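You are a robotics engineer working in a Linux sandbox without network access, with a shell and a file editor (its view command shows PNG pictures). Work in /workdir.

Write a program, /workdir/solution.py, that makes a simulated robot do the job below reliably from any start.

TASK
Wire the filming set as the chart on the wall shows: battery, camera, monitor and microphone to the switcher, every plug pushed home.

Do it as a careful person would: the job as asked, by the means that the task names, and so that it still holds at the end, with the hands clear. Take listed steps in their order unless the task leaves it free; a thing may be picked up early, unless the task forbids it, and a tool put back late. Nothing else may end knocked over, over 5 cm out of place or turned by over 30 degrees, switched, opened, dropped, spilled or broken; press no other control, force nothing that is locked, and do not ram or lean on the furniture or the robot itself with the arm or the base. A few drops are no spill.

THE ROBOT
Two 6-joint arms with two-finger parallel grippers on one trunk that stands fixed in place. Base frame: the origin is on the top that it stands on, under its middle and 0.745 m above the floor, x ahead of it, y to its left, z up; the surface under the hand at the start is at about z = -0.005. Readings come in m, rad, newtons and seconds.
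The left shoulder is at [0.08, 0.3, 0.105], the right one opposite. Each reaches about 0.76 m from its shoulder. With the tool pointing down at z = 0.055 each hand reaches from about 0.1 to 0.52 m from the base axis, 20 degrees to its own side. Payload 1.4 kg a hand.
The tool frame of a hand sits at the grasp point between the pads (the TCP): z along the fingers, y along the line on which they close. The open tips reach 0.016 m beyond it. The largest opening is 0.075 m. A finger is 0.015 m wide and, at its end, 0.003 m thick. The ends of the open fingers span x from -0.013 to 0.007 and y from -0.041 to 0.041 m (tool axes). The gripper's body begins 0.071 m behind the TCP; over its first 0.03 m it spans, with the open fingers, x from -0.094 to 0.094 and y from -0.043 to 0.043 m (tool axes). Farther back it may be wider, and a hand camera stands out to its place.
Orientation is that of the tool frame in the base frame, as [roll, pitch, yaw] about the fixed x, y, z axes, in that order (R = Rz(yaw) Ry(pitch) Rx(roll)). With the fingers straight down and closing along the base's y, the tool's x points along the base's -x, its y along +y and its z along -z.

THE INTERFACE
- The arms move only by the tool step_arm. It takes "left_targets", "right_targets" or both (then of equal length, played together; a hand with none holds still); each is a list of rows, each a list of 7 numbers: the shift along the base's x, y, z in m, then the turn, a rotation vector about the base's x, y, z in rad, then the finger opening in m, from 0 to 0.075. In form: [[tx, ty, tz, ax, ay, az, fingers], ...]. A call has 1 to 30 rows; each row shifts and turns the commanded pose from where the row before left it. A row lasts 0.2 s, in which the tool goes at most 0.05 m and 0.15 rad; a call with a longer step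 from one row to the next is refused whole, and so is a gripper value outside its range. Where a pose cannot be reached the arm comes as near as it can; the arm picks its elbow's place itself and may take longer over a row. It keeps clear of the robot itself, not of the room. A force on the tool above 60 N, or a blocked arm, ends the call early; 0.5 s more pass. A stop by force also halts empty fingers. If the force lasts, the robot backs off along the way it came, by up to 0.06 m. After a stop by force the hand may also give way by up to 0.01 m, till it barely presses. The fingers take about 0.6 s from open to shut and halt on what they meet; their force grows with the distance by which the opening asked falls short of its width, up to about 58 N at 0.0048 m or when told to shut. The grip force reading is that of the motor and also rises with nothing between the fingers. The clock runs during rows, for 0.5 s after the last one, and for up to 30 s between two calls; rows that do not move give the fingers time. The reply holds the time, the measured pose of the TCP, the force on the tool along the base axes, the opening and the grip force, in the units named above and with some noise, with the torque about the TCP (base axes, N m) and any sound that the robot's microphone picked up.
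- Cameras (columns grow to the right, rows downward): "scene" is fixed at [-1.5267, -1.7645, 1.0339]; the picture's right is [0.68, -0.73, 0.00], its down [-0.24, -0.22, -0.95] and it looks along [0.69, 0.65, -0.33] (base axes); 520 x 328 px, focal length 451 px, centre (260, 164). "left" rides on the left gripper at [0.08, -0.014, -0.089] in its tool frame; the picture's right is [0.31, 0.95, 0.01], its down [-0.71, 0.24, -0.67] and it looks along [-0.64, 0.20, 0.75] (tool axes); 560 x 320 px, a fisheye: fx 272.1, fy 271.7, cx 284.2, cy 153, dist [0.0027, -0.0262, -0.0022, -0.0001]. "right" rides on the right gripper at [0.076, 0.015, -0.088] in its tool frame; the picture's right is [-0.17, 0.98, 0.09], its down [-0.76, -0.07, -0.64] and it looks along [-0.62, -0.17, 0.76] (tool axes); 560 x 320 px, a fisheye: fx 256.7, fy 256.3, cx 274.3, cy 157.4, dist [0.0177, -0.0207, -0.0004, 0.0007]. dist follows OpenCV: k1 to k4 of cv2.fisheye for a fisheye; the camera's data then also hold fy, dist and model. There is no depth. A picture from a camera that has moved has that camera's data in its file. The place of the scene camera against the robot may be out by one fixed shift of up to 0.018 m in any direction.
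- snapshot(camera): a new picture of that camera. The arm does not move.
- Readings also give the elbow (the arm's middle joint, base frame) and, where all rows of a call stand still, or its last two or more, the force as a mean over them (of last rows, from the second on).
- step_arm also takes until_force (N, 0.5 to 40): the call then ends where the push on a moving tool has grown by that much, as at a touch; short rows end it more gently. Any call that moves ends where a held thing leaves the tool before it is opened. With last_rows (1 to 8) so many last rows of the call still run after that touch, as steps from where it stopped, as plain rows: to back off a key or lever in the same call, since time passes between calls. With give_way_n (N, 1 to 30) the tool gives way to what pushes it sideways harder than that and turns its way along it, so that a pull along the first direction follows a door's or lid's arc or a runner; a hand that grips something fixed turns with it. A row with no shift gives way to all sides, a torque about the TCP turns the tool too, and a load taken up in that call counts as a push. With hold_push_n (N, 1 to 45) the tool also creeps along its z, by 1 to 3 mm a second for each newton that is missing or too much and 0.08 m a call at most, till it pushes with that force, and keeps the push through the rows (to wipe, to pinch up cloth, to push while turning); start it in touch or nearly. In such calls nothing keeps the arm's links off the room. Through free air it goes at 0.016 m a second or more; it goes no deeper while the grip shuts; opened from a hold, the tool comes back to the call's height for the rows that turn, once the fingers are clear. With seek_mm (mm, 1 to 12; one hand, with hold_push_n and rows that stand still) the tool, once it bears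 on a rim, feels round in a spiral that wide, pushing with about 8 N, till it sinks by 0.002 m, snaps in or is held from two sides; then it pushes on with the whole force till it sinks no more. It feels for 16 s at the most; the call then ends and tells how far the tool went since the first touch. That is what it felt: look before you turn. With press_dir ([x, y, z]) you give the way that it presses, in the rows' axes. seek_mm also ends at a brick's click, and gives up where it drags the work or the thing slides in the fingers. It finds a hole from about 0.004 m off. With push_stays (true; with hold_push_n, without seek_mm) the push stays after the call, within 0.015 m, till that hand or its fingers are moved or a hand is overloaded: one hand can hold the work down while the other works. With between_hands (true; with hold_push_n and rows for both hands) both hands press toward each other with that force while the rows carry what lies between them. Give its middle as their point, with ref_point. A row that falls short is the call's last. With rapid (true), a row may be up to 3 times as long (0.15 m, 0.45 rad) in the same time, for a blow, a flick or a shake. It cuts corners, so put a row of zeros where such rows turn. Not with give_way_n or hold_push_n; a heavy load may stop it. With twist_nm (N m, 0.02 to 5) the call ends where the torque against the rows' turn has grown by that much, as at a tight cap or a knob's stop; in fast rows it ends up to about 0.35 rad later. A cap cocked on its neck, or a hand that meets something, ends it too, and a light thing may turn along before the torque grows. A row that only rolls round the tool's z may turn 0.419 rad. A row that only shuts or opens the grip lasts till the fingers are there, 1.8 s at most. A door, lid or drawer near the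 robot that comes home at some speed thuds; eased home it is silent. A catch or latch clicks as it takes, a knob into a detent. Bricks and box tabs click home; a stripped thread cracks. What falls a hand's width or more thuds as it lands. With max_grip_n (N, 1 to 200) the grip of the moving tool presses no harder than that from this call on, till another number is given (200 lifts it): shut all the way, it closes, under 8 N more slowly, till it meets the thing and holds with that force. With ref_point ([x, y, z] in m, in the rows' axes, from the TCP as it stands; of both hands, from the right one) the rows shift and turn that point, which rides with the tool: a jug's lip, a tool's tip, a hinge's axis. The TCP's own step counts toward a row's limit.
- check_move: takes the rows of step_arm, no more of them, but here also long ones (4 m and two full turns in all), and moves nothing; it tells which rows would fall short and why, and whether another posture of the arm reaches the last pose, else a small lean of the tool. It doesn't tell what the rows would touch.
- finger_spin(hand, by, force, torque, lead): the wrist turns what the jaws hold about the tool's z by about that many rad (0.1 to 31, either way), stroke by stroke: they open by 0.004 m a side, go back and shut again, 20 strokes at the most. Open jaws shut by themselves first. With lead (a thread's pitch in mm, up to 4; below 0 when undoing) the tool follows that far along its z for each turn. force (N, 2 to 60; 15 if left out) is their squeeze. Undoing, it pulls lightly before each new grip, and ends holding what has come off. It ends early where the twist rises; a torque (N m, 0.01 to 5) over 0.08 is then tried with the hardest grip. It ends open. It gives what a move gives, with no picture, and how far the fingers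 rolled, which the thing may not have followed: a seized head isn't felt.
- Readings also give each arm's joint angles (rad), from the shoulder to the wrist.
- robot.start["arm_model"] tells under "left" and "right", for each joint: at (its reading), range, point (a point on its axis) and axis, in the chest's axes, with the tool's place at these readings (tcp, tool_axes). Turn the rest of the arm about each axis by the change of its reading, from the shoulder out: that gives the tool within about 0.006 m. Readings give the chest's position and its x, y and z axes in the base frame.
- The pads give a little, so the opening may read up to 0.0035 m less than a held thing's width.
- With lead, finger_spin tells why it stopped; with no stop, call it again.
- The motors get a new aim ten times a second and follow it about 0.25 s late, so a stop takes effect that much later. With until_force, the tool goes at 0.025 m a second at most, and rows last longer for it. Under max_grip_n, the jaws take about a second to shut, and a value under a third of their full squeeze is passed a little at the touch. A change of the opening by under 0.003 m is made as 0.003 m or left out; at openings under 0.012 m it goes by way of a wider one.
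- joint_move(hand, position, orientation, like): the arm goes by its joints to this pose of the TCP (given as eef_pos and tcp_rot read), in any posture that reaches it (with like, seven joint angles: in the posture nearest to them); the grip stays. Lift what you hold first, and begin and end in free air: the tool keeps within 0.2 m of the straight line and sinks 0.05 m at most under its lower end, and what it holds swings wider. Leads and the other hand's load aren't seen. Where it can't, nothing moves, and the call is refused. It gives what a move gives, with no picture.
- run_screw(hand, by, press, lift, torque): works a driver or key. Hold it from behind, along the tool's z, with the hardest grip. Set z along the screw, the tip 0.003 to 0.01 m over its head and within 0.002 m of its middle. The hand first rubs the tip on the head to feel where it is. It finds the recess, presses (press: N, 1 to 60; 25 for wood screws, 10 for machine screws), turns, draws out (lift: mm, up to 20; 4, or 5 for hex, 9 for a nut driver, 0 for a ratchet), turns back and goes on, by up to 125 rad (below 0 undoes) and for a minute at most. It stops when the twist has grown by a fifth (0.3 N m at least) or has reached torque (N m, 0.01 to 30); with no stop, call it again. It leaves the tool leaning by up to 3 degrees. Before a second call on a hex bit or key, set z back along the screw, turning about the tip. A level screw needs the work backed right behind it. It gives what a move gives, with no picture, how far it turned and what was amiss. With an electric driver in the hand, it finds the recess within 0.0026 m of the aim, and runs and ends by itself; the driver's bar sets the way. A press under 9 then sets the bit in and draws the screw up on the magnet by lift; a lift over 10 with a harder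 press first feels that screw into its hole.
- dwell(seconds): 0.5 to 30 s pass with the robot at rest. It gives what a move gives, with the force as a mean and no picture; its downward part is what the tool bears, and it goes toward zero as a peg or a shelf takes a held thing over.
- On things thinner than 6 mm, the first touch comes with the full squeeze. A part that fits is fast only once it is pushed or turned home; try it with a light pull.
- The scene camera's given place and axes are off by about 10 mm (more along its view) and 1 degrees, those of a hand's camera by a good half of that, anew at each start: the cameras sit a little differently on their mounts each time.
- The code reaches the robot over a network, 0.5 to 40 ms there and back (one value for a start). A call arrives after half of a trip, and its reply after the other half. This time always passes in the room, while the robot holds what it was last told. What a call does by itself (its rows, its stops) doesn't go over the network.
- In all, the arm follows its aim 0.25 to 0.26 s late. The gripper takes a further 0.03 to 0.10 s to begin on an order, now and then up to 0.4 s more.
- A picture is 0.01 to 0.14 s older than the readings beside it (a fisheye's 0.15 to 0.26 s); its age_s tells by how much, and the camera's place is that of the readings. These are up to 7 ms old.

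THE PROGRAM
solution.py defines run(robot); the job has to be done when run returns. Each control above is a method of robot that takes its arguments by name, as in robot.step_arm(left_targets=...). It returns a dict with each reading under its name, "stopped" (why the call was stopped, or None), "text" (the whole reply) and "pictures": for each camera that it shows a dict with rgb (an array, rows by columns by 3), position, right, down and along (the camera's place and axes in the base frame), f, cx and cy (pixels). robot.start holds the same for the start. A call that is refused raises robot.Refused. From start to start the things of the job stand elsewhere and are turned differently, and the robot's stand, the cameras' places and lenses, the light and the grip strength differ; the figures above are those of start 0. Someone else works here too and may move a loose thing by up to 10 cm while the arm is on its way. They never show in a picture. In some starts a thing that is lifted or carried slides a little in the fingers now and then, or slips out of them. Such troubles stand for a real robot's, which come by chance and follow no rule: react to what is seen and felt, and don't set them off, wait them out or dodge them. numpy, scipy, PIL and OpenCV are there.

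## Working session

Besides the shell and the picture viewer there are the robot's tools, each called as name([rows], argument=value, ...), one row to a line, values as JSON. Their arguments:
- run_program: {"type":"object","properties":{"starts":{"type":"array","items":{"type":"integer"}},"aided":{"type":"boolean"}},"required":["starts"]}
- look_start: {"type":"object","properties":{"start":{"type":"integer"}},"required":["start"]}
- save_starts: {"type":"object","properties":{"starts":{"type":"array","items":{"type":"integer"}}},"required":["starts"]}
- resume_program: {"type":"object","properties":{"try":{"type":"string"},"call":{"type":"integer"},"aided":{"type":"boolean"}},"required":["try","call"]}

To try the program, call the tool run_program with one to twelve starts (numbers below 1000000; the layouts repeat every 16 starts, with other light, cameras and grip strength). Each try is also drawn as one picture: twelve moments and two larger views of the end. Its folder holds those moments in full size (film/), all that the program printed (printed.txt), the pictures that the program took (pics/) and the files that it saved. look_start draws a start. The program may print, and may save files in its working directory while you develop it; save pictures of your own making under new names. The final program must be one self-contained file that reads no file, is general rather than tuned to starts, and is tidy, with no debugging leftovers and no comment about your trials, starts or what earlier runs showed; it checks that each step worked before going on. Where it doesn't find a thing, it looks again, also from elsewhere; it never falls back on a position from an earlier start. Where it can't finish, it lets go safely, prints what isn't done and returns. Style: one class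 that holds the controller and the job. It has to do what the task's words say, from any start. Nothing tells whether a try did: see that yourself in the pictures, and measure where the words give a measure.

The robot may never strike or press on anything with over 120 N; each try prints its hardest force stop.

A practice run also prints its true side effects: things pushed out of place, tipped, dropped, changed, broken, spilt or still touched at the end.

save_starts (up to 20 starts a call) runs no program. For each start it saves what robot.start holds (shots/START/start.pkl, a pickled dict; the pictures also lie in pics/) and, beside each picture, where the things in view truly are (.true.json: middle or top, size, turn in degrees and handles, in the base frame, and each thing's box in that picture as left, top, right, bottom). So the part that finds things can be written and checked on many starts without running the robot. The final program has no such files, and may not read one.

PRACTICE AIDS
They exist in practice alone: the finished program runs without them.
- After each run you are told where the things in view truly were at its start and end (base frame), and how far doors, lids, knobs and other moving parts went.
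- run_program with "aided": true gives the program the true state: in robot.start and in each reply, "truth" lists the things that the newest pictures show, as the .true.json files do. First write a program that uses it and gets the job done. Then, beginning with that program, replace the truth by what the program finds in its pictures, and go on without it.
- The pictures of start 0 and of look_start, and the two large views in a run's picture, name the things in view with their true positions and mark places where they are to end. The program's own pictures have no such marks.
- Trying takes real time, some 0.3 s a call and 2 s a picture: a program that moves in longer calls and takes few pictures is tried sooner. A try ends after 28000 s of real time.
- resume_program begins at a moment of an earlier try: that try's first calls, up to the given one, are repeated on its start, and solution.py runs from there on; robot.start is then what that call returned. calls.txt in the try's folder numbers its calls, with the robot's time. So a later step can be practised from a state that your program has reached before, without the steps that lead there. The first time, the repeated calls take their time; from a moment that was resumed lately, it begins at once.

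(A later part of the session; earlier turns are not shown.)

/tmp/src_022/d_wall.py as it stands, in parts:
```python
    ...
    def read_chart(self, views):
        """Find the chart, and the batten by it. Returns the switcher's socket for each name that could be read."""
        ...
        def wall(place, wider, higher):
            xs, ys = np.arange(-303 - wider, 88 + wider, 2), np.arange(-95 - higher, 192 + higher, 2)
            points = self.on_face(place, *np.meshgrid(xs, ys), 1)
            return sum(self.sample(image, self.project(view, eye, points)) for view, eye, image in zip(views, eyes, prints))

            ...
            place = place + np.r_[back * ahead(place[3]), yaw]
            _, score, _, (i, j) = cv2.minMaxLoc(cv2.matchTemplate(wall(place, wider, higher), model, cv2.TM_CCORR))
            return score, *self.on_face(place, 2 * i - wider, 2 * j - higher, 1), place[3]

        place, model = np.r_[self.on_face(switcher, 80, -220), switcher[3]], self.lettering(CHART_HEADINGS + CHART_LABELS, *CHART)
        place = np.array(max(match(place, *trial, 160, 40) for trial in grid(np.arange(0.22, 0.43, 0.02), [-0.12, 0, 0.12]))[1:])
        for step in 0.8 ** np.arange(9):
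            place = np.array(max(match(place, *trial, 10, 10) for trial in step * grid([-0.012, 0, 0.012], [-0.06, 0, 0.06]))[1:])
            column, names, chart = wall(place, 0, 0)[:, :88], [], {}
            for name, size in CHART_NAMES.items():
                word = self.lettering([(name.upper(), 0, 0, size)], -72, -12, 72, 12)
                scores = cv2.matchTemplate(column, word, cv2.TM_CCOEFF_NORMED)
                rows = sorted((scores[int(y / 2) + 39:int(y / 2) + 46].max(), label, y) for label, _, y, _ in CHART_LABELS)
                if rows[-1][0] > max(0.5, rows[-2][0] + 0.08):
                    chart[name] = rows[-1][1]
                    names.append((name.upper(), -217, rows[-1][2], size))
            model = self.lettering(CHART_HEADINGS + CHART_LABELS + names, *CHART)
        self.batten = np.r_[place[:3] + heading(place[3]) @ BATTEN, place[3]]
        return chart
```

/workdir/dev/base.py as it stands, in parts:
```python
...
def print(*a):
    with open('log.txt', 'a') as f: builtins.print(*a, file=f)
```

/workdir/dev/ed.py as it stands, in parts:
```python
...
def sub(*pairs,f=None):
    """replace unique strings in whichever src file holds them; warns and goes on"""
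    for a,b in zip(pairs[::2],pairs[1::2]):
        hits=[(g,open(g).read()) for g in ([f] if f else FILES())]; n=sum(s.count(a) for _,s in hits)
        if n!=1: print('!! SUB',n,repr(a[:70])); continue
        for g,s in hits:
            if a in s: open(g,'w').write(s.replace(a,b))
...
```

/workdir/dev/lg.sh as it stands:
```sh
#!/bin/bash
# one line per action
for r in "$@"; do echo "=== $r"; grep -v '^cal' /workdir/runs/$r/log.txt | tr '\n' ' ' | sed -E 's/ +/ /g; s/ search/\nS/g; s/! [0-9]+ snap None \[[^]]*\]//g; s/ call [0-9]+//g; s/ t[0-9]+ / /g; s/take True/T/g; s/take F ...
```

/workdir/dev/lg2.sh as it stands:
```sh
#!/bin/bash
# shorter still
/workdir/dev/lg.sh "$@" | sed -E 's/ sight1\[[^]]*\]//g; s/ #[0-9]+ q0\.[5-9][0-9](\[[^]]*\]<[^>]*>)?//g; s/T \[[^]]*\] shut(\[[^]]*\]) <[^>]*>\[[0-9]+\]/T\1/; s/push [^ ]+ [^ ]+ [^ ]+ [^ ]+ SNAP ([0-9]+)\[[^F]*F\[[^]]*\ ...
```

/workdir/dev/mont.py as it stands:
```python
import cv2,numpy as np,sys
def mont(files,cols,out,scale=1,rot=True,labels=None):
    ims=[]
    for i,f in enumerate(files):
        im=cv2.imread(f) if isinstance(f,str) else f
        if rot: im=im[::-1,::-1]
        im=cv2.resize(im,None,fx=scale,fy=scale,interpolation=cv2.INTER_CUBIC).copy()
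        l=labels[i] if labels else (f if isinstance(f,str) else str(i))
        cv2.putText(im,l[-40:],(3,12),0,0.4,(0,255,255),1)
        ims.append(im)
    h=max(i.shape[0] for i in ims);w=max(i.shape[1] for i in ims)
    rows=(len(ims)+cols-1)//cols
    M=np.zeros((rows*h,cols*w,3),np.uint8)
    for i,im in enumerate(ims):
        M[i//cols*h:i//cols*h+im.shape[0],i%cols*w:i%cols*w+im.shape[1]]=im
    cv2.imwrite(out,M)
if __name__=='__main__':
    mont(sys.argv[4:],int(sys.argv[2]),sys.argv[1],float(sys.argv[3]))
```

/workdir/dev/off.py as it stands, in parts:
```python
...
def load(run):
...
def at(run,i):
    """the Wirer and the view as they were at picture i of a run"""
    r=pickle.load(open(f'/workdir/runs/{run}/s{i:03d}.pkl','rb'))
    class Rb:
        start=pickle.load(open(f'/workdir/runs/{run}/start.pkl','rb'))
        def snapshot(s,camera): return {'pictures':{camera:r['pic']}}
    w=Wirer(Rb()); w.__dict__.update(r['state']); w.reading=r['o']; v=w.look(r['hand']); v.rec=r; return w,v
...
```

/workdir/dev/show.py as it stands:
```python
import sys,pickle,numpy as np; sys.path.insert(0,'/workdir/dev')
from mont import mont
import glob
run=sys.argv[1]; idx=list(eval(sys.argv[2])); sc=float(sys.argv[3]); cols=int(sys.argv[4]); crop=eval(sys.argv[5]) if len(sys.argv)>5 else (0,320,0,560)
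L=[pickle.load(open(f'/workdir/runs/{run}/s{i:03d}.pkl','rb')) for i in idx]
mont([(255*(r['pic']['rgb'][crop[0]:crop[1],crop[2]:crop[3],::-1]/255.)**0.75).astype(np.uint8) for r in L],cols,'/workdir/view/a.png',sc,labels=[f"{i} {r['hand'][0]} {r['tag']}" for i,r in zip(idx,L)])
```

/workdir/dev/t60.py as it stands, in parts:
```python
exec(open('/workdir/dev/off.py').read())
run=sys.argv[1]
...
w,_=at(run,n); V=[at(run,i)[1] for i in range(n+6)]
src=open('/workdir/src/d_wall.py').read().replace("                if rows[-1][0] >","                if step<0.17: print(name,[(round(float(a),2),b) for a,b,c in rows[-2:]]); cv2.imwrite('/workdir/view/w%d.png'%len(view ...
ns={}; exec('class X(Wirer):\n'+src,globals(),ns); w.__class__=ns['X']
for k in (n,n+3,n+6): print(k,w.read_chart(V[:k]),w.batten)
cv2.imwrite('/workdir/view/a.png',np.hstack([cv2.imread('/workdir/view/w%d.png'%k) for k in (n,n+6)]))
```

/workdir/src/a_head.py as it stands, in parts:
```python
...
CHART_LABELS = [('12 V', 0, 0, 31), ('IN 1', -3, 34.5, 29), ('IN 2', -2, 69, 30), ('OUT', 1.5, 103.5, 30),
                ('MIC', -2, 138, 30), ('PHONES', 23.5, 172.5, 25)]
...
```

View /workdir/view/a.png

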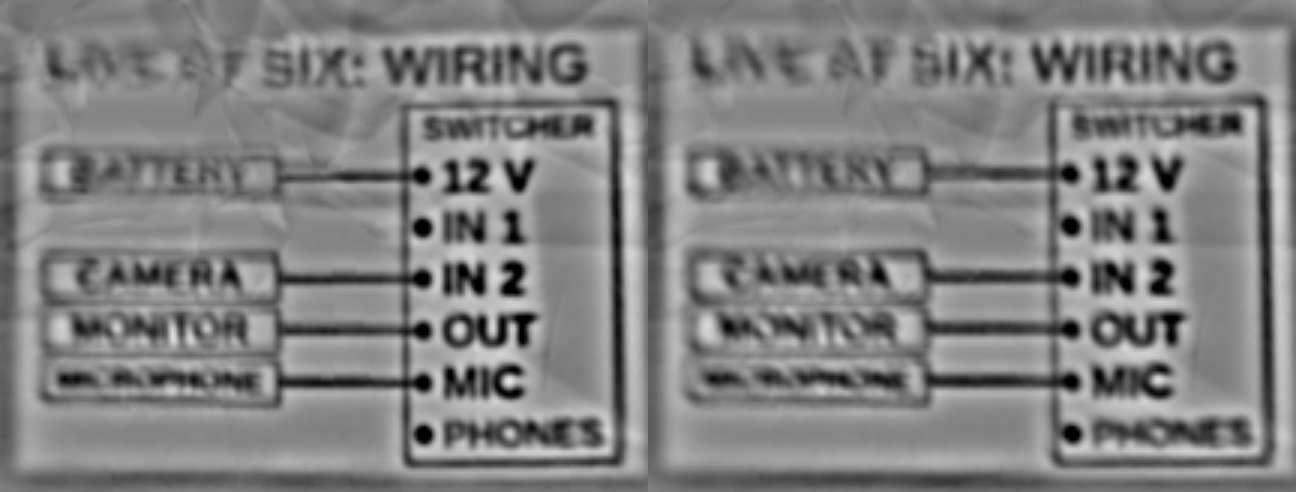

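```bash
cd /workdir && cat dev/ed.py && cat > dev/e28.py <<'E'
exec(open('/workdir/dev/ed.py').read())
sub('d_wall.py', """            column, names, chart = wall(place, 0, 0)[:, :88], [], {}
""", """            sheet, names, chart = wall(place, 0, 0), [], {}
            lines = {y: -sheet[int(y / 2) + 45:int(y / 2) + 51, 88:120].mean(1).min() for _, _, y, _ in CHART_LABELS}
""")
sub('d_wall.py', """                scores = cv2.matchTemplate(column, word, cv2.TM_CCOEFF_NORMED)
                rows = sorted((scores[int(y / 2) + 39:int(y / 2) + 46].max(), label, y) for label, _, y, _ in CHART_LABELS)
""", """                scores = cv2.matchTemplate(sheet[:, :88], word, cv2.TM_CCOEFF_NORMED)
                rows = sorted((scores[int(y / 2) + 39:int(y / 2) + 46].max() * (lines[y] > 0.3 * max(lines.values())), label, y)
                              for label, _, y, _ in CHART_LABELS)
""")
E
python dev/e28.py; cat > dev/t61.py <<'E'
exec(open('/workdir/dev/off.py').read())
import os
src=open('/workdir/src/d_wall.py').read().replace("                if rows[-1][0] >","                if step<0.17: OUT.append('%.2f/%.2f'%(rows[-1][0],rows[-2][0])); LN[:]=np.array(list(lines.values()))/max(lines.values())\n                if rows[-1][0] >")
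ns={}; exec('class X(Wirer):\n'+src,globals(),ns)
for run in sorted(sum((glob.glob('/workdir/runs/%s*'%p) for p in sys.argv[1:]),[])):
    run=os.path.basename(run); OUT=[]; LN=np.zeros(6)
    try: R=[pickle.load(open(f'/workdir/runs/{run}/s{i:03d}.pkl','rb')) for i in range(34)]
    except Exception: continue
    n=next(i for i,r in enumerate(R) if r['state']['batten'] is not None)
    w,_=at(run,n); V=[at(run,i)[1] for i in range(n)]; w.__class__=ns['X']
    c=w.read_chart(V); print(run,list(c.values()),OUT,LN,flush=True)
E
(OMP_NUM_THREADS=1 python dev/t61.py 040 038 > /tmp/a.txt &  OMP_NUM_THREADS=1 python dev/t61.py 039 037 > /tmp/b.txt; wait); cat /tmp/a.txt /tmp/b.txt | tr -d "'"
```

```text
import glob,re
FILES=lambda: sorted(glob.glob('/workdir/src/*.py'))
def sub(*pairs,f=None):
    """replace unique strings in whichever src file holds them; warns and goes on"""
    for a,b in zip(pairs[::2],pairs[1::2]):
        hits=[(g,open(g).read()) for g in ([f] if f else FILES())]; n=sum(s.count(a) for _,s in hits)
        if n!=1: print('!! SUB',n,repr(a[:70])); continue
        for g,s in hits:
            if a in s: open(g,'w').write(s.replace(a,b))
def wrap(*pairs): sub(*pairs,f='/workdir/dev/wrap.py')
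def method(name,text):
    """replace a whole method (with its decorator) in whichever src file holds it"""
    for f in FILES():
        s=open(f).read(); m=re.search(r'(    @\w+\n)?    def '+name+r'\(.*?(?=\n    (def |@|# ---)|\Z)',s,re.S)
        if m:
            open(f,'w').write(s[:m.start()]+text.strip('\n')+'\n'*bool(text)+s[m.end()+(not text):]); return
    print('!! METHOD',name)
!! SUB 0 'd_wall.py'
!! SUB 0 'd_wall.py'Traceback (most recent call last):
  File "/workdir/dev/t61.py", line 11, in <module>
    c=w.read_chart(V); print(run,list(c.values()),OUT,LN,flush=True)
  File "<string>", line 38, in read_chart
NameError: name 'lines' is not defined
Traceback (most recent call last):
  File "/workdir/dev/t61.py", line 11, in <module>
    c=w.read_chart(V); print(run,list(c.values()),OUT,LN,flush=True)
  File "<string>", line 38, in read_chart
NameError: name 'lines' is not defined
```

```bash
cd /workdir && dev/lg2.sh 040_start73 | cut -c1-230 | tail -32; dev/lg2.sh 040_start57 | cut -c1-230 | tail -32
```

```text
S #26 DO STAND battery [-146 349]<38> [-116 349]<1> shut[11.6] ~ battery [512 287 25] [505 246 -11] LF bat1
S #31 DO STAND microphone [-170 -292]<-54> [-144 -364]<-0> shut[36.4] NO TRAVEL #31 right [302 -449 229] [169 -295 145] <28 -34 118 100 -28 99> at [302 -449 229] look_at NO TRAVEL #31 right [302 -449 229] [129 -439 145] <-80 -28 1
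S #36 right blue [360 119] <51> <0 32> cord8 lay [229 126]<138> c14.7 F [-0.5 -0.1 -4.0] shut[0.2] -
S #42 left white [301 215] <76> <0 43> battery c14.1 T[13.2] SNAP14 SEATED
S #46 w[254 -70]<-80>0.94 ~ battery [505 246 -11] [517 244 -12] LF bat1 left white [254 -70] <-80> <0 37> 12 V c1.8 T[12.8] SNAP16 SEATED
S #54 right blue [273 -232] <-90> <-180 3> lay [230 -360]<-74> c13.6 T[20.4] -
S #59 right blue [226 -358] <-79> <0 37> monitor c11.6 T[20.0] SNAP20 SEATED
S #64 b[337 57]<62>0.96 left blue [317 22] <58> <-180 3> cord4 lay [202 20]<93> c4.5 T[2.4] BACK50 -
S #66 b[208 65]<75>0.94 LF bat1 right blue [208 65] <75> <0 37> OUT c0.7 T[20.0] SNAP14 SEATED
S #74 left red [272 331] <74> <0 43> camera c21.2 T[20.2] SNAP24 SEATED ~ camera [481 125 -10] [507 123 -15]
S #78 r[196 -96]<-134>0.99 LF bat1 left red [225 -69] <-138> <0 3> cord4 lay [193 -27]<-124> c4.0 T[2.4] -
S #83 r[140 -79]<-149>0.96 left red [140 -79] <-149> <0 37> IN 2 c0.8 T[20.4] SNAP16 SEATED
S #90 y[150 53]<70>1.00 y[150 -359]<-85>0.87 right yellow [150 53] <70> <0 37> MIC c5.9 T[12.8] SNAP16 SEATED
S #97 y[144 -378]<-78>0.99 left yellow [146 -182] <-102> <0 32> cord20 haul [240 -136]<22> c5.9 T[2.0] -
S #99 y[131 -302]<-78>0.93 right yellow [150 -147] <-122> <-180 3> cord16 haul [249 -149]<0> c6.7 T[2.6] -
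S #110 y[101 -384]<-109>0.52 left yellow [151 -212] <-113> <0 32> cord18? haul [246 -166]<22> c9.3 T[1.6] -
S #121 y[123 -356]<-97>0.99 left yellow [154 -220] <-105> <0 32> cord14 haul [249 -173]<22> c11.3 T[2.0] -
S #126 y[158 -359]<-87>1.00 left yellow [165 -220] <-99> <0 32> cord14 haul [266 -211]<0> c15.0 T[2.0] -
S #131 y[162 -359]<-89>0.87 right yellow [176 -240] <-101> <-180 3> cord12 haul [275 -243]<0> c14.2 T[2.0] -
S #133 y[209 -365]<-134>0.95 LF camswi1 right yellow [209 -365] <-134> <-180 3> haul [169 -459]<-113> c14.1 T[12.8] -
S #145 y[174 -448]<-97>0.99 right yellow [174 -448] <-97> <0 3> haul [232 -301]<68> c15.4 T[12.6] -
S #147 y[229 -318]<-67>1.01 LF camswi1 right yellow [229 -318] <-67> <0 37> microphone c0.6 T[12.8] ROLL push [-12.1 -0.2 1.1]<-1 -1> 40[-6.3 0.2 0.4][-12.1 -0.2 1.1]<-1 -1>F[-0 -1 -1] after sight0[0.0 0.0 0.0] sight0[0.0 0.0 0.0]
S #158 y[226 -320]<-27>1.00 LF camswi1 right yellow [191 -277] <-91> <-180 3> cord6 lay [244 -162]<-40> c10.5 T[2.2] -
S #162 y[300 -206]<-72>0.99 LF camswi1 right yellow [300 -206] <-72> <0 37> microphone c3.5 T[13.0] NO SETTLE #166 right [226 -419 28] [-7 -2 6] line_up ROLL -
S #176 y[299 -203]<-59>0.99 right yellow [299 -203] <-59> <0 37> microphone c5.9 T[12.8] NO SETTLE #178 right [223 -420 31] [-2 -4 3] line_up NO SETTLE #179 right [225 -419 28] [-4 -5 7] line_up ROLL -
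S #183 y[296 -201]<-48>0.95 right yellow [296 -201] <-48> <0 32> lay [290 -200]<-40> c6.4 T[12.8] -
S #188 y[288 -202]<-39>0.95 right yellow [288 -202] <-39> <0 37> microphone c8.3 T[12.8] NO SETTLE #191 right [224 -419 28] [-7 -4 6] line_up ROLL -
S #195 y[281 -200]<-37>0.96 right yellow [281 -200] <-37> <0 32> lay [290 -200]<-39> c9.3 T[12.6] -
S #206 y[288 -201]<-40>0.96 left yellow [259 -174] <-56> <0 32> cord4 lay [259 -174]<-40> c10.3 T[2.0] -
S #213 y[344 -202]<-103>0.91
S #223 y[346 -192]<-104>0.92 END seated 7 calls 965 pics 223 t 1815 real 2626 
S #38 left white [300 212] <79> <0 3> lay [320 260]<45> c16.4 T[12.6] -
S #45 right blue [272 -236] <-100> <-180 3> lay [230 -360]<-74> c13.8 T[20.0] -
S #50 right blue [227 -357] <-81> <0 37> monitor c12.0 T[20.1] SNAP8 SEATED
S #54 b[323 60]<55>0.95 right blue [323 60] <55> <0 37> OUT c0.6 T[19.9] ! 232 stopped in row 8 right hand: the arm was blocked [push, push, press, press] ! 233 stopped in row 11 right hand: the arm was blocked measure [push, push
S #65 left white [325 271] <64> <0 43> battery c14.0 T[12.2] SNAP12 SEATED ~ battery [505 233 -13] [530 229 -14]
S #78 w[249 -74]<-93>0.74 left white [252 -34] <-93> <0 32> cord4 lay [222 74]<-123> c6.7 T[2.5] BACK50 -
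S #80 w[209 22]<-96>1.00 LF bat1 left white [209 22] <-96> <0 37> 12 V c0.7 T[12.4] SNAP12 SEATED
S #90 left red [273 331] <77> <0 43> camera c20.8 T[20.1] SNAP10 SEATED
S #94 r[196 -94]<-129>0.98 LF bat1 left red [233 -49] <-105> <0 32> cord6 lay [200 -8]<-120> c4.2 T[2.4] BACK20 -
S #97 r[157 -73]<-112>R0.92 LF bat1 left red [157 -73] <-112> <0 37> IN 2 c3.8 T[20.2] SNAP6 SEATED
S #108 y[147 58]<78>1.00 y[150 -380]<-92>0.99 right yellow [147 58] <78> <0 37> MIC c5.9 T[12.1] SNAP12 SEATED
S #115 y[152 -397]<-76>1.00 left yellow [153 -201] <-100> <0 32> cord20 haul [247 -154]<22> c6.3 T[1.9] -
S #126 y[103 -392]<-105>0.52 left yellow [156 -191] <-117> <0 32> cord21? haul [252 -145]<22> c8.1 T[2.4] -
S #137 y[109 -368]<-107>0.73 left yellow [163 -217] <-119> <0 32> cord16 haul [259 -172]<22> c14.1 T[1.8] -
S #148 y[119 -381]<-102>0.99 left yellow [166 -229] <-114> <0 32> cord16 haul [262 -183]<22> c14.7 T[1.8] -
S #155 y[144 -384]<-93>1.00 left yellow [168 -226] <-105> <0 32> cord16 haul [263 -179]<22> c15.8 T[2.0] -
S #162 y[152 -383]<-93>0.99 left yellow [170 -225] <-105> <0 32> cord16 haul [265 -178]<22> c22.1 T[2.0] -
S #169 y[152 -380]<-92>1.00 left yellow [170 -222] <-104> <0 32> cord16 haul [264 -175]<22> c30.3 T[1.3] -
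S #180 y[149 -382]<-93>0.99 left yellow [171 -223] <-105> <0 32> cord16 haul [265 -177]<22> c23.5 T[1.8] -
S #187 y[150 -384]<-93>1.00 right yellow [179 -186] <-93> <-180 3> cord20 haul [234 -166]<22> c33.1 T[2.4] -
S #194 y[172 -369]<-80>0.99 left yellow [169 -229] <-92> <0 32> cord14 haul [262 -183]<22> c28.2 T[2.1] -
S #201 y[167 -379]<-84>1.00 left yellow [172 -219] <-100> <0 32> cord16 haul [266 -173]<22> c36.5 T[1.4] -
S #213 y[150 -381]<-93>1.00 DO STAND microphone [-152 -364]<10> [-149 -363]<-0> shut[34.7] NO TRAVEL #213 right [298 -441 229] [169 -293 145] <28 -34 118 100 -28 100> at [298 -441 229] look_at NO TRAVEL #213 right [298 -441 229] [
S #224 y[150 -381]<-92>1.00 left yellow [171 -223] <-104> <0 32> cord16 haul [266 -177]<22> c32.3 T[1.9] -
S #231 y[156 -386]<-93>1.00 left yellow [172 -227] <-105> <0 32> cord16 haul [267 -181]<22> c38.7 T[1.9] CL0.26 -
S #239 y[155 -384]<-92>1.00 right yellow [180 -167] <-92> <-180 3> cord22 haul [235 -146]<22> c43.0 T[3.3] CL1.07 -
S #243 y[124 -363]<-103>1.00 left yellow [156 -228] <-107> <0 32> cord14 haul [250 -182]<22> c37.6 T[1.9] -
S #254 y[149 -382]<-92>0.99 left yellow [169 -224] <-108> <0 32> cord16 haul [264 -178]<22> c45.3 T[2.1] -
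S #261 y[123 -394]<-101>0.99 right yellow [196 -168] <-93> <-180 32> cord24 haul [251 -147]<22> c43.9 T[2.0] CL0.99 -
S #266 y[115 -381]<-110>0.98 right yellow [194 -177] <-98> <-180 32> cord22 haul [236 -137]<45> c40.8 T[1.9] CL0.74 -
S #277 y[107 -371]<-107>0.72 left yellow [165 -223] <-115> <0 32> cord16 haul [261 -177]<22> c45.4 T[2.5] -
S #288 y[111 -393]<-105>1.01 right yellow [194 -190] <-101> <-180 3> cord22 haul [236 -150]<45> c42.6 T[2.6] CL0.35 - END seated 7 calls 1162 pics 289 t 2243 real 3202 
```

```bash
cd /workdir && sed -i "s/sub('d_wall.py', /sub(/" dev/e28.py && python dev/e28.py; (OMP_NUM_THREADS=1 python dev/t61.py 040 038 > /tmp/a.txt &  OMP_NUM_THREADS=1 python dev/t61.py 039 037 > /tmp/b.txt; wait); cat /tmp/a.txt /tmp/b.txt | tr -d "'" | sed 's/\[12 V, IN 2, OUT, MIC\]/ok/'
```

```text
038_start48 ok [0.65/0.38, 0.70/0.41, 0.77/0.45, 0.82/0.41] [ 0.38  0.02  0.85  0.81  1.   -0.05]
038_start49 ok [0.82/0.38, 0.79/0.43, 0.88/0.54, 0.92/0.46] [0.74 0.04 0.95 0.82 1.   0.  ]
038_start51 ok [0.75/0.36, 0.77/0.44, 0.83/0.48, 0.88/0.41] [0.83 0.01 0.73 0.81 1.   0.03]
038_start52 ok [0.71/0.38, 0.69/0.39, 0.80/0.47, 0.83/0.42] [ 0.89 -0.04  0.86  1.    1.   -0.05]
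038_start54 ok [0.70/0.39, 0.71/0.41, 0.80/0.50, 0.87/0.47] [ 0.48  0.01  0.55  0.78  1.   -0.04]
038_start55 ok [0.78/0.38, 0.80/0.47, 0.85/0.51, 0.92/0.46] [ 0.75 -0.01  0.94  0.97  1.   -0.04]
038_start58 ok [0.71/0.36, 0.77/0.41, 0.79/0.46, 0.84/0.42] [ 0.86 -0.06  0.78  1.    0.91 -0.04]
038_start63 ok [0.83/0.39, 0.84/0.41, 0.85/0.49, 0.87/0.47] [ 0.38  0.02  0.64  0.8   1.   -0.02]
040_start57 ok [0.75/0.39, 0.77/0.36, 0.81/0.43, 0.84/0.40] [ 0.73 -0.    1.    0.83  0.9  -0.02]
040_start61 ok [0.76/0.36, 0.83/0.46, 0.87/0.51, 0.91/0.46] [ 0.57 -0.02  0.69  0.79  1.   -0.04]
040_start64 ok [0.73/0.35, 0.72/0.41, 0.79/0.48, 0.86/0.39] [ 0.73  0.01  1.    0.8   0.85 -0.03]
040_start66 ok [0.83/0.38, 0.82/0.40, 0.85/0.48, 0.86/0.48] [ 0.94  0.05  0.84  0.96  1.   -0.02]
040_start67 ok [0.73/0.39, 0.75/0.46, 0.79/0.49, 0.90/0.49] [ 0.95 -0.02  0.9   0.92  1.   -0.04]
040_start69 ok [0.80/0.37, 0.78/0.42, 0.82/0.48, 0.90/0.46] [ 0.89 -0.01  0.83  0.88  1.   -0.03]
040_start73 ok [0.79/0.37, 0.79/0.38, 0.79/0.41, 0.82/0.40] [ 0.75  0.01  0.93  0.94  1.   -0.01]
040_start77 ok [0.64/0.33, 0.75/0.41, 0.80/0.46, 0.83/0.38] [ 0.69 -0.04  0.88  0.82  1.   -0.03]
037_start18 ok [0.80/0.39, 0.84/0.42, 0.87/0.54, 0.88/0.47] [ 0.83 -0.02  0.9   1.    0.96 -0.02]
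037_start24 ok [0.75/0.39, 0.81/0.44, 0.83/0.53, 0.92/0.48] [ 0.61 -0.    0.71  0.81  1.   -0.02]
037_start25 ok [0.77/0.36, 0.76/0.40, 0.81/0.42, 0.85/0.40] [ 0.79  0.    0.91  0.94  1.   -0.03]
037_start28 ok [0.81/0.38, 0.81/0.44, 0.83/0.51, 0.92/0.47] [ 0.99 -0.01  0.92  0.98  1.   -0.04]
037_start29 ok [0.81/0.35, 0.80/0.44, 0.84/0.48, 0.84/0.43] [ 0.88 -0.03  0.92  0.89  1.    0.08]
037_start37 ok [0.75/0.38, 0.79/0.47, 0.83/0.49, 0.92/0.46] [ 0.92 -0.04  0.85  0.9   1.   -0.03]
037_start41 ok [0.74/0.35, 0.67/0.39, 0.72/0.41, 0.84/0.36] [ 0.98  0.08  1.    0.75  0.9  -0.02]
037_start45 ok [0.79/0.33, 0.77/0.44, 0.82/0.47, 0.86/0.42] [ 0.69 -0.01  0.79  0.81  1.   -0.03]
039_start50 ok [0.78/0.40, 0.79/0.42, 0.84/0.52, 0.91/0.49] [0.79 0.06 0.88 1.   0.97 0.01]
039_start53 ok [0.78/0.36, 0.76/0.43, 0.80/0.46, 0.89/0.45] [ 0.85 -0.    1.    0.82  0.92 -0.02]
039_start56 ok [0.84/0.38, 0.86/0.43, 0.88/0.52, 0.91/0.47] [ 0.8  -0.01  0.93  1.    0.94 -0.  ]
039_start57 ok [0.78/0.38, 0.74/0.34, 0.78/0.44, 0.84/0.41] [ 0.62  0.02  1.    0.78  0.86 -0.02]
039_start59 ok [0.76/0.38, 0.76/0.40, 0.80/0.50, 0.87/0.49] [ 0.9  -0.02  0.97  0.95  1.   -0.02]
039_start60 ok [0.82/0.38, 0.83/0.44, 0.86/0.50, 0.92/0.46] [ 0.94 -0.01  0.82  0.88  1.   -0.03]
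039_start61 ok [0.72/0.34, 0.77/0.44, 0.85/0.48, 0.86/0.45] [ 0.51 -0.03  0.65  0.75  1.   -0.04]
039_start62 ok [0.75/0.41, 0.75/0.39, 0.80/0.47, 0.87/0.42] [ 0.99 -0.05  0.95  0.99  1.   -0.02]
```

```bash
cd /workdir && for r in 037_start25 037_start41; do dev/lg2.sh $r | grep -i "yellow\|STAND micro" | cut -c1-230; echo; done; grep -n "microphone" runs/040_start73/log.txt | cut -c1-200 | head -12; sed -n '/#147 t/,/#176/p' runs/040_start73/log.txt | cut -c1-420
```

```text
S #31 DO STAND microphone [-162 -299]<-53> [-147 -361]<-0> shut[37.4] NO TRAVEL #31 right [291 -436 227] [167 -295 145] <28 -34 119 100 -28 100> at [291 -436 227] look_at NO TRAVEL #31 right [291 -436 227] [128 -439 145] <-80 -28 
S #78 right yellow [147 56] <71> <0 37> MIC c27.2 T[12.9] SNAP24 SEATED
S #85 y[147 -389]<-79>1.01 left yellow [147 -212] <-111> <0 32> cord18 haul [256 -98]<45> c5.7 T[2.2] -
S #92 y[130 -303]<-89>0.94 left yellow [135 -203] <-105> <0 32> cord10 lay [208 -254]<-59> c7.4 T[1.9] -
S #94 y[268 -337]<-43>0.91 LF bat1 right yellow [268 -337] <-43> <0 37> microphone c0.6 T[12.6] ROLL SNAP28 SEATED ~ microphone [333 -440 -13] [353 -450 -14]

S #33 DO STAND microphone [-166 -297]<-53> [-148 -362]<0> shut[35.7] NO TRAVEL #33 right [294 -444 235] [168 -295 145] <27 -34 118 100 -28 99> at [294 -444 235] look_at NO TRAVEL #33 right [294 -444 235] [129 -440 145] <-80 -28 11
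S #87 right yellow [152 49] <66> <0 37> MIC c27.3 T[12.6] SNAP24 SEATED
S #104 y[146 -383]<-75>1.00 left yellow [142 -206] <-111> <0 32> cord18 haul [287 -57]<45> c5.3 T[1.4] -
S #106 y[176 -213]<-99>0.98 left yellow [176 -213] <-99> <0 32> lay [290 -220]<-43> c6.0 T[12.3] -
S #108 y[289 -225]<-34>0.96 LF bat1 right yellow [289 -225] <-34> <0 37> microphone c0.7 T[12.3] ROLL sight0[0.0 0.0 0.0] SNAP36 SEATED ~ microphone [323 -434 -7] [350 -439 -6]

9:DO STAND microphone [-170 -292]<-54> [-144 -364]<-0>  shut[36.4]
14:      ~ microphone [299 -421 -67] [342 -451 -12]
114:DO call 674 #148 t1267 right yellow [229 -318] <-67> way <0 37>  ('microphone', 'SOUND') cost 0.6
130:DO call 755 #163 t1401 right yellow [300 -206] <-72> way <0 37>  ('microphone', 'SOUND') cost 3.5
136:DO call 797 #176 t1487 right yellow [299 -203] <-59> way <0 37>  ('microphone', 'SOUND') cost 5.9
147:DO call 848 #188 t1582 right yellow [288 -202] <-39> way <0 37>  ('microphone', 'SOUND') cost 8.3
```

```bash
cd /workdir && sed -i 's/(lines\[y\] > 0.3 \* max/(lines[y] > 0.2 * max/' src/d_wall.py; sed -n '112,142p' runs/040_start73/log.txt | cut -c1-520; cat src/f_insert.py
```

```text
 search #147 y[229 -318]<-67>1.01
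   LF camswi1
DO call 674 #148 t1267 right yellow [229 -318] <-67> way <0 37>  ('microphone', 'SOUND') cost 0.6
  take True [-1.1 -0.9 -2.2] shut[12.8] <0 37>[32]
    ROLL #149 q0.62 sight1[-0.2 -0.8 -1.7] #150 q0.62[1.3 -0.1 2.7]<0 -3> push [-12.1 -0.2 1.1]<-1 -1>  40[-6.3 0.2 0.4][-12.1 -0.2 1.1]<-1 -1>F[-0 -1 -1]
    after  sight0[0.0 0.0 0.0] sight0[0.0 0.0 0.0] [0.0 0.0 -24.9] true [-50.1 8.2 -24.5]<-20 -13>
    after  sight0[0.0 0.0 0.0] sight0[0.0 0.0 0.0] [-22.0 0.0 -25.3] true [-93.3 7.7 -25.5]<-21 -13>
    #153 q0.64 sight0[0.0 0.0 0.0] #154 q0.63 sight0[0.0 0.0 0.0] #155 q0.64 sight0[0.0 0.0 0.0]
  ==> -
    NO TRAVEL #156 right [223 -302 40] [171 -297 145] <26 -34 118 99 -28 97> at [223 -302 40] look_at
   LF mic1
 search #158 y[226 -320]<-27>1.00
   LF camswi1
DO call 735 #159 t1357 right yellow [191 -277] <-91> way <-180 3> cord6 lay [244 -162]<-40> cost 10.5
  take True [0.2 -0.4 -1.7] shut[2.2] <-180 3>[23]
  ==> -
 search #162 y[300 -206]<-72>0.99
   LF camswi1
DO call 755 #163 t1401 right yellow [300 -206] <-72> way <0 37>  ('microphone', 'SOUND') cost 3.5
  take True [-0.5 -0.8 -1.7] shut[13.0] <0 37>[32]
    NO SETTLE #166 right [226 -419 28] [-7 -2 6] line_up
    ROLL #164 q0.60 sight1[-0.2 -1.4 -1.0] #165 q0.61[-3.7 0.1 4.5]<0 -7>
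  ==> -
 search #176 y[299 -203]<-59>0.99
DO call 797 #176 t1487 right yellow [299 -203] <-59> way <0 37>  ('microphone', 'SOUND') cost 5.9
  take True [0.0 -0.9 -2.5] shut[12.8] <0 37>[32]
    NO SETTLE #178 right [223 -420 31] [-2 -4 3] line_up
    NO SETTLE #179 right [225 -419 28] [-4 -5 7] line_up
    ROLL #177 q0.58 sight1[-0.2 -0.6 -1.0] #178 q0.60[-3.0 0.0 4.0]<0 -7>
  ==> -
 search #183 y[296 -201]<-48>0.95
    # ---------------------------------------------------------------- plugging in

    def in_hand(self, seat):
        """The middle and the axes, in the tool frame, of a held plug that sits so far off its usual seat."""
        level = attitude(0.0, self.held.tilt).T
        return (seat[..., :3] - GRIP_POINT) @ level.T, level @ heading(seat[..., 3], seat[..., 4], seat[..., 5])

    def held_tone(self, view):
        return view.grey if self.held.colour == 'white' else view.rgb @ np.float32(LEADS[self.held.colour].tint)

    def gauge(self, views):
        """Fit the held plug's seat in the fingers to its outline and the rim of its rear end."""
        colour, eye = self.held.colour, self.eye_on_hand(views[0].hand)
        shape, clear = self.plug_shape(colour), 1 - np.float32(self.finger_cover(views[0], [np.sign(eye[0][1])], -0.0003))
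        tones = np.dstack([self.held_tone(view) for view in views])
        lights = np.dstack([view.rgb.max(2) for view in views])

        def score(seats):
            middles, axes = self.in_hand(seats)
            total = -0.004 * np.minimum(length(seats / SEAT_SPREAD) ** 2, 8 + length(seats / SLIP_SPREAD) ** 2)
            for points, image, weight in ((shape, tones, 0.75), (shape[shape[:, 0] < 0], lights, 0.25)):
                pixels, normals, spans = self.outline(views[0], eye, middles[:, None] + points @ np.swapaxes(axes, 1, 2), 5)
                step = self.sample(image, pixels - normals) - self.sample(image, pixels + normals)
                edge = np.mean(step / np.hypot(step, 50) if image is tones else np.abs(step) / np.hypot(step, 8), -1)
                seen = self.sample(clear, pixels - 1.5 * normals)
                total += weight * np.average(np.mean(edge * seen + 0.6 * (1 - seen), 2), 1, spans[..., 0])
            return total

        searches = (self.held.seat, 2 * SEAT_SPREAD), (self.held.seat, 2 * SLIP_SPREAD), (DEEP_SEAT, SLIP_SPREAD)
        quality, self.held.seat = max((climb(score, *search, rounds=16) for search in searches), key=lambda found: found[0])
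        return quality

    def pin(self):
        """The length of the held plug's metal tip."""
        return LEADS[self.held.colour].tip * self.scale / 1000

    def way_in(self, socket):
        """The axes that the held plug is to have in a socket."""
        return heading(self.gear[socket[0]][3], roll=self.held.roll)

    def plug_pose(self, socket, offset):
        """The hand's pose that lines the held plug up with a socket, its tip so far in, to the left and up."""
        (middle, axes), way = self.in_hand(self.held.seat), self.way_in(socket)
        nose = LEADS[self.held.colour].half[0] * self.scale / 1000 + self.pin()
        return self.socket(*socket) + way @ (np.subtract(offset, [nose, 0, 0]) - middle @ axes), way @ axes.T

    def leans(self, hand, socket, colour, rolls, tilts):
        """Those of these rolls and tilts at which a hand can push a plug home in this socket, the best first."""
        place, leans = self.gear[socket[0]], grid(rolls, tilts)
        ways, frames = heading(place[3], roll=leans[:, 0]), attitude(place[3], leans[:, 1], leans[:, 0])
        home, opening = self.socket(*socket) + ways @ (GRIP_POINT - [0.0135, 0, 0]), self.width(colour) + 0.01
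        before, backed = (home + ways @ [way, 0, 0] for way in (-0.01 - LEADS[colour].tip / 1000, min(0.055, self.run_out(place))))
        room = np.min([self.room(hand, home, frames, opening),
                       self.room(hand, home + ways @ [-STANDOFF, 0, 0.04], frames, opening) + 0.002,
                       self.room(hand, backed, frames, opening, but=socket[0]) + 0.004,
                       self.own_gap(hand, np.nan_to_num(self.posture(hand, before, frames))) - 0.004], 0)
        good = (room > 0.002) & (self.leeway(hand, self.posture(hand, backed + 0.025 * ways[..., 0], frames)) > 0.05)
        good &= (leans[:, 0] == 0) | (LEADS[colour].kind != 'video')
        return [(hand, *leans[i]) for i in np.argsort(-np.minimum(room, 0.007), kind='stable') if good[i]]

    def hands_for(self, socket, colour):
        """The hands that can serve a socket, each with its best roll and tilt. They are rolled only if none can do without."""
        level, rolled = ([lean for hand in SIDE for lean in self.leans(hand, socket, colour, rolls, TILTS)[:1]]
                         for rolls in ([0], ROLLS))
        return level or rolled

    def give(self, hand, joints, forces):
        """By how much the soft joints give way when the fingers push with these forces."""
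        toes, frames, points, axes = self.chain(hand, joints)
        levers = (toes + frames @ [-0.007, 0, -0.003])[..., None, :] - points
        return np.sum(np.cross(levers, forces[..., None, :]) * axes, -1) / STIFFNESS

    def strength(self, hand, toe, frame, yaw):
        """The hardest push along yaw that the arm bears in a pose."""
        give = self.give(hand, np.nan_to_num(self.posture(hand, toe, frame)), ahead(yaw) - 0.12 * UP)
        return min(HARDEST_PUSH, MOST_GIVE / np.abs(give).max())

    def press(self, hand, toes, frames, forces):
        """Go through one pose or several while pushing with these forces, by aiming the soft joints beyond them."""
        toes, forces, _ = np.broadcast_arrays(np.atleast_2d(toes), forces, frames[..., 0])
        joints = self.posture(hand, toes, frames)
        if self.leeway(hand, joints).min() < -0.02:
            return False
        goals = joints - self.offsets(hand, joints - self.error[hand][:6]) + self.give(hand, joints, forces)
        return self.drive(hand, np.vstack([np.linspace(a, b, 3 + int(np.abs(b - a).max() / 0.06))[1:]
                                           for a, b in zip([self.aim[hand], *goals], goals)]), still=2)

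    def push(self, hand, socket, toe, frame, inside):
        """Push the held plug in, harder while nothing yields, and for longer if it is inside. Tells whether it snapped home."""
        place, snaps, force, patience = self.gear[socket[0]], self.snaps, 2, 2 + 2 * inside
        yaw, left = place[3], min(0.1, self.run_out(place)) + self.pin() + 0.03
        self.aim[hand], most = self.motors(hand), self.strength(hand, toe, frame, yaw)
        while patience and left > 0 and self.holds_square(hand, 0.004) and self.snaps == snaps:
            frames, forces = frame, [force]
            if force > STEADY_PUSH:
                frames, forces = turn(WIGGLE @ heading(-yaw)) @ frame, [force] * (len(WIGGLE) - 1) + [STEADY_PUSH]
            if not self.press(hand, toe + 0.0005 * ahead(yaw), frames, np.outer(forces, ahead(yaw) - 0.12 * UP)):
                force = most = force - 2
                patience -= 1
                continue
            gone, aside, _ = (self.pose(hand)[0] - toe) @ heading(yaw)
            aside -= np.clip(aside, -0.003, 0.003)
            swivel = -aside / (DEPTH + 0.02)  # gear that squares itself on the batten turns about its rear
            toe, frame, yaw = toe + heading(yaw) @ [gone, aside, 0], turn(swivel * UP) @ frame, yaw + swivel
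            patience -= int(force == most and gone < 0.001)
            force = min(most, force + (gone < 0.002) * (2 if force < STEADY_PUSH else 4))
            left -= max(gone, 0)
        self.press(hand, *self.pose(hand), 0 * UP)
        depth = self.pin() if self.snaps > snaps else inside * 0.8 * self.pin()
        self.gear[socket[0]] = np.r_[place[:3], yaw]
        self.gear[socket[0]][:2] += (self.tip(hand) - depth * ahead(yaw) - self.socket(*socket))[:2]
        return self.snaps > snaps

    def lead_cover(self, view):
        """The pixels that the held plug and its drooping cord cover, to whichever side the cord bends."""
        eye, (middle, axes), way = self.eye_on_hand(view.hand), self.in_hand(self.held.seat), np.arange(0, 0.05, 0.006)
        bends = grid(np.arange(-0.8, 0.81, 0.05), np.arange(-20, 21)) @ [way, way ** 2]
        cords = middle + np.stack(np.broadcast_arrays(-0.014 - way, bends, -10 * way ** 2), -1) @ axes.T
        cord = cords[np.argmax(self.sample(cv2.blur(self.held_tone(view), (11, 11)), self.project(view, eye, cords)).sum(1))]
        solids = [self.skin(cord[i:i + 2], np.full(2, 0.004)) for i in range(len(cord) - 1)]
        return self.cover(view, eye, solids + [middle + self.plug_shape(self.held.colour) * [1.2, 1.3, 1.4] @ axes.T])

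    def sight(self, view, socket, depth, swivel=0.001):
        """Correct a face's place, by up to depth along its way, by the print that the hand leaves free, if it shows."""
        name, eye = socket[0], self.eye(view)
        place, drawing, half = self.gear[name], self.drawings[name], GEAR[name].width / 2 - 3
        free = np.float32(~self.finger_cover(view) & ~self.lead_cover(view))
        image = view.grey - cv2.GaussianBlur(view.grey * free, (0, 0), 8) / (cv2.GaussianBlur(free, (0, 0), 8) + 1e-6)
        image *= free / np.sqrt(cv2.GaussianBlur(free * image ** 2, (0, 0), 12) + 25)
        spots = grid(np.arange(-half, half, 1.2), np.arange(-24, 32, 1.2))
        spots = spots[length(self.on_face(place, *spots.T) - self.socket(*socket)) < 0.1]
        sheet = cv2.GaussianBlur(drawing.sheet, (0, 0), 1.3) - cv2.GaussianBlur(drawing.sheet, (0, 0), 8)
        points, ink = self.on_face(place, *spots.T), self.sample(sheet, 2 * (spots + [drawing.middle, 50]) - 0.5)
        pixels, ways = self.project(view, eye, points), heading(place[3]).T
        motions = np.array([*(ways[:, None] + 0 * points), np.cross(UP, points - self.socket(*socket))])
        slopes = np.float32(self.project(view, eye, points + 0.001 * motions) - pixels) / 0.001

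        def score(shifts):
            seen = self.sample(image, np.float32(pixels) + np.tensordot(np.float32(shifts), slopes, 1))
            return seen @ ink / (length(seen) * length(ink) + 1e-9) - 0.02 * np.sum((shifts / spread) ** 2, 1)

        spread = np.array([depth, 0.003 + depth / 2, 0.003, swivel])
        quality, shift = climb(score, np.zeros(4), spread, rounds=9, count=300 + int(4000 * swivel))
        if quality > 0.2:
            self.gear[name] = place + np.r_[shift[:3] @ ways, 0]
        return quality > 0.2

    def locate(self, view, socket):
        """Correct a socket's place by a close view. Tells whether it showed; if not, its gear has to be looked for."""
        name = socket[0]
        if reading := self.track(view, name, self.gear[name]):
            self.gear[name] = reading[1]
        elif not self.sight(view, socket, 0.006):
            self.astray.add(name)
            return False
        return True

    def tip(self, hand):
        """Where the held plug's tip is."""
        (toe, frame), (middle, axes) = self.pose(hand), self.in_hand(self.held.seat)
        return toe + frame @ (middle + axes[:, 0] * (LEADS[self.held.colour].half[0] * self.scale / 1000 + self.pin()))

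    def look_over(self, hand, socket):
        """Hold the plug above a socket, if need be to one side. Returns a view that shows both, or None."""
        for aside in (0, 0.025, -0.025):
            over = self.plug_pose(socket, [self.pin() - STANDOFF, aside, 0.04])
            if self.holds_square(hand) and self.travel(hand, *over, 0.03, self.held.tether, still=2) and self.holds_square(hand):
                view = self.look(hand)
                if self.gauge([view]) > 0.33 and self.locate(view, socket):
                    return view
        return None

    def line_up(self, hand, socket, offset):
        """Bring the held plug's tip before a socket, this far off its middle. Tells whether both could be seen."""
        above = self.look_over(hand, socket)
        if not above or self.room(hand, *self.plug_pose(socket, [self.pin(), 0, 0]), self.held.width) < -0.003:
            return False
        self.settle(hand, *self.plug_pose(socket, offset + [-0.01, 0, 0.003]), 0.001, 2)
        before = self.look(hand)
        self.sight(before, socket, 0.002)
        self.gauge([above, before])
        return (self.settle(hand, *self.plug_pose(socket, offset + [-0.007, 0, 0]), 0.0004, 2)
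                and self.settle(hand, *self.plug_pose(socket, offset + [-0.004, 0, 0]), 0.0004, 5))

    def draw_back(self, hand, socket):
        """Draw the held plug back from a socket. Tells whether it came free, leaving the gear behind."""
        (toe, frame), way, back, gaps = self.pose(hand), ahead(self.gear[socket[0]][3]), self.pin() + 0.014, []
        for stroke in (0, back):
            self.shift(hand, toe - stroke * way, frame, 0.008, still=2)
            self.gear[socket[0]][:2] += (self.tip(hand) + (sum(gaps) + stroke / 2) * way - self.socket(*socket))[:2]
            view = self.look(hand)
            for depth in (back - 0.004, 0.008):
                self.sight(view, socket, depth, swivel=0.15)
            gaps.append((self.socket(*socket) - self.tip(hand)) @ way)
        return gaps[1] > gaps[0] + np.clip(0.004 - gaps[0], 0.3 * back, 0.7 * back) or not self.holds_square(hand, 0.004)

    def plug_in(self, hand, socket, roll):
        """Push the held plug into a socket, trying round the spot where the socket shows. Tells whether it is in."""
        self.held.roll = roll
        for aside, up in PROBES:
            offset = np.array([0, aside, up]) / 1000
            if not self.line_up(hand, socket, offset):
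                break
            if not self.push(hand, socket, *self.plug_pose(socket, offset), inside=False):
                if self.draw_back(hand, socket):
                    continue
                if not self.push(hand, socket, *self.pose(hand), inside=True):
                    self.stuck.add(socket)
            self.seated[socket] = self.held.colour
            self.let_go(hand, self.way_in(socket)[:, 2])
            return True
        return False

    def press_home(self, socket):
        """Grip a plug in its socket anew and push it firmly, or find it gone. Tells whether it had been short of home."""
        self.look_for(self.astray)
        colour, yaw = self.seated.pop(socket), self.gear[socket[0]][3]
        leans = [lean for hand in SIDE for roll in (0, *ROLLS) for lean in self.leans(hand, socket, colour, [roll], FIRM_TILTS)[:1]]
        leans.sort(key=lambda lean: 5 * abs(lean[1]) - self.strength(lean[0], self.socket(*socket), attitude(yaw, lean[2], lean[1]), yaw))
        for hand, roll, tilt in 2 * leans[:2]:
            self.look_for(self.astray)
            self.park(OTHER[hand])
            self.held = Record(colour=colour, width=self.width(colour), tilt=tilt, roll=roll, seat=np.zeros(6))
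            self.grip[hand] = self.held.width + 0.014
            if (self.travel(hand, *self.plug_pose(socket, [self.pin() - STANDOFF, 0, 0.04]), still=2)
                    and self.locate(self.look(hand), socket)):
                for above in (0.018, 0):
                    self.settle(hand, *self.plug_pose(socket, [0.8 * self.pin() - 0.002, 0, above]), 0.001, 3)
                self.fingers(hand, 0)
                gone = not self.holds_square(hand, 0.004)
                amiss = gone or self.push(hand, socket, *self.pose(hand), inside=socket in self.stuck)
                self.let_go(hand, self.way_in(socket)[:, 2])
                self.watch(self.look(hand))
                self.seated |= {} if gone else {socket: colour}
                self.stuck -= {socket} if amiss else set()
                return amiss
        self.seated[socket] = colour
        return False
```

```bash
cd /workdir && python dev/show.py 040_start73 "[96,98,146,147,148,149,150,151,164,165,166,167]" 0.85 3
```

```text
(no output)
```

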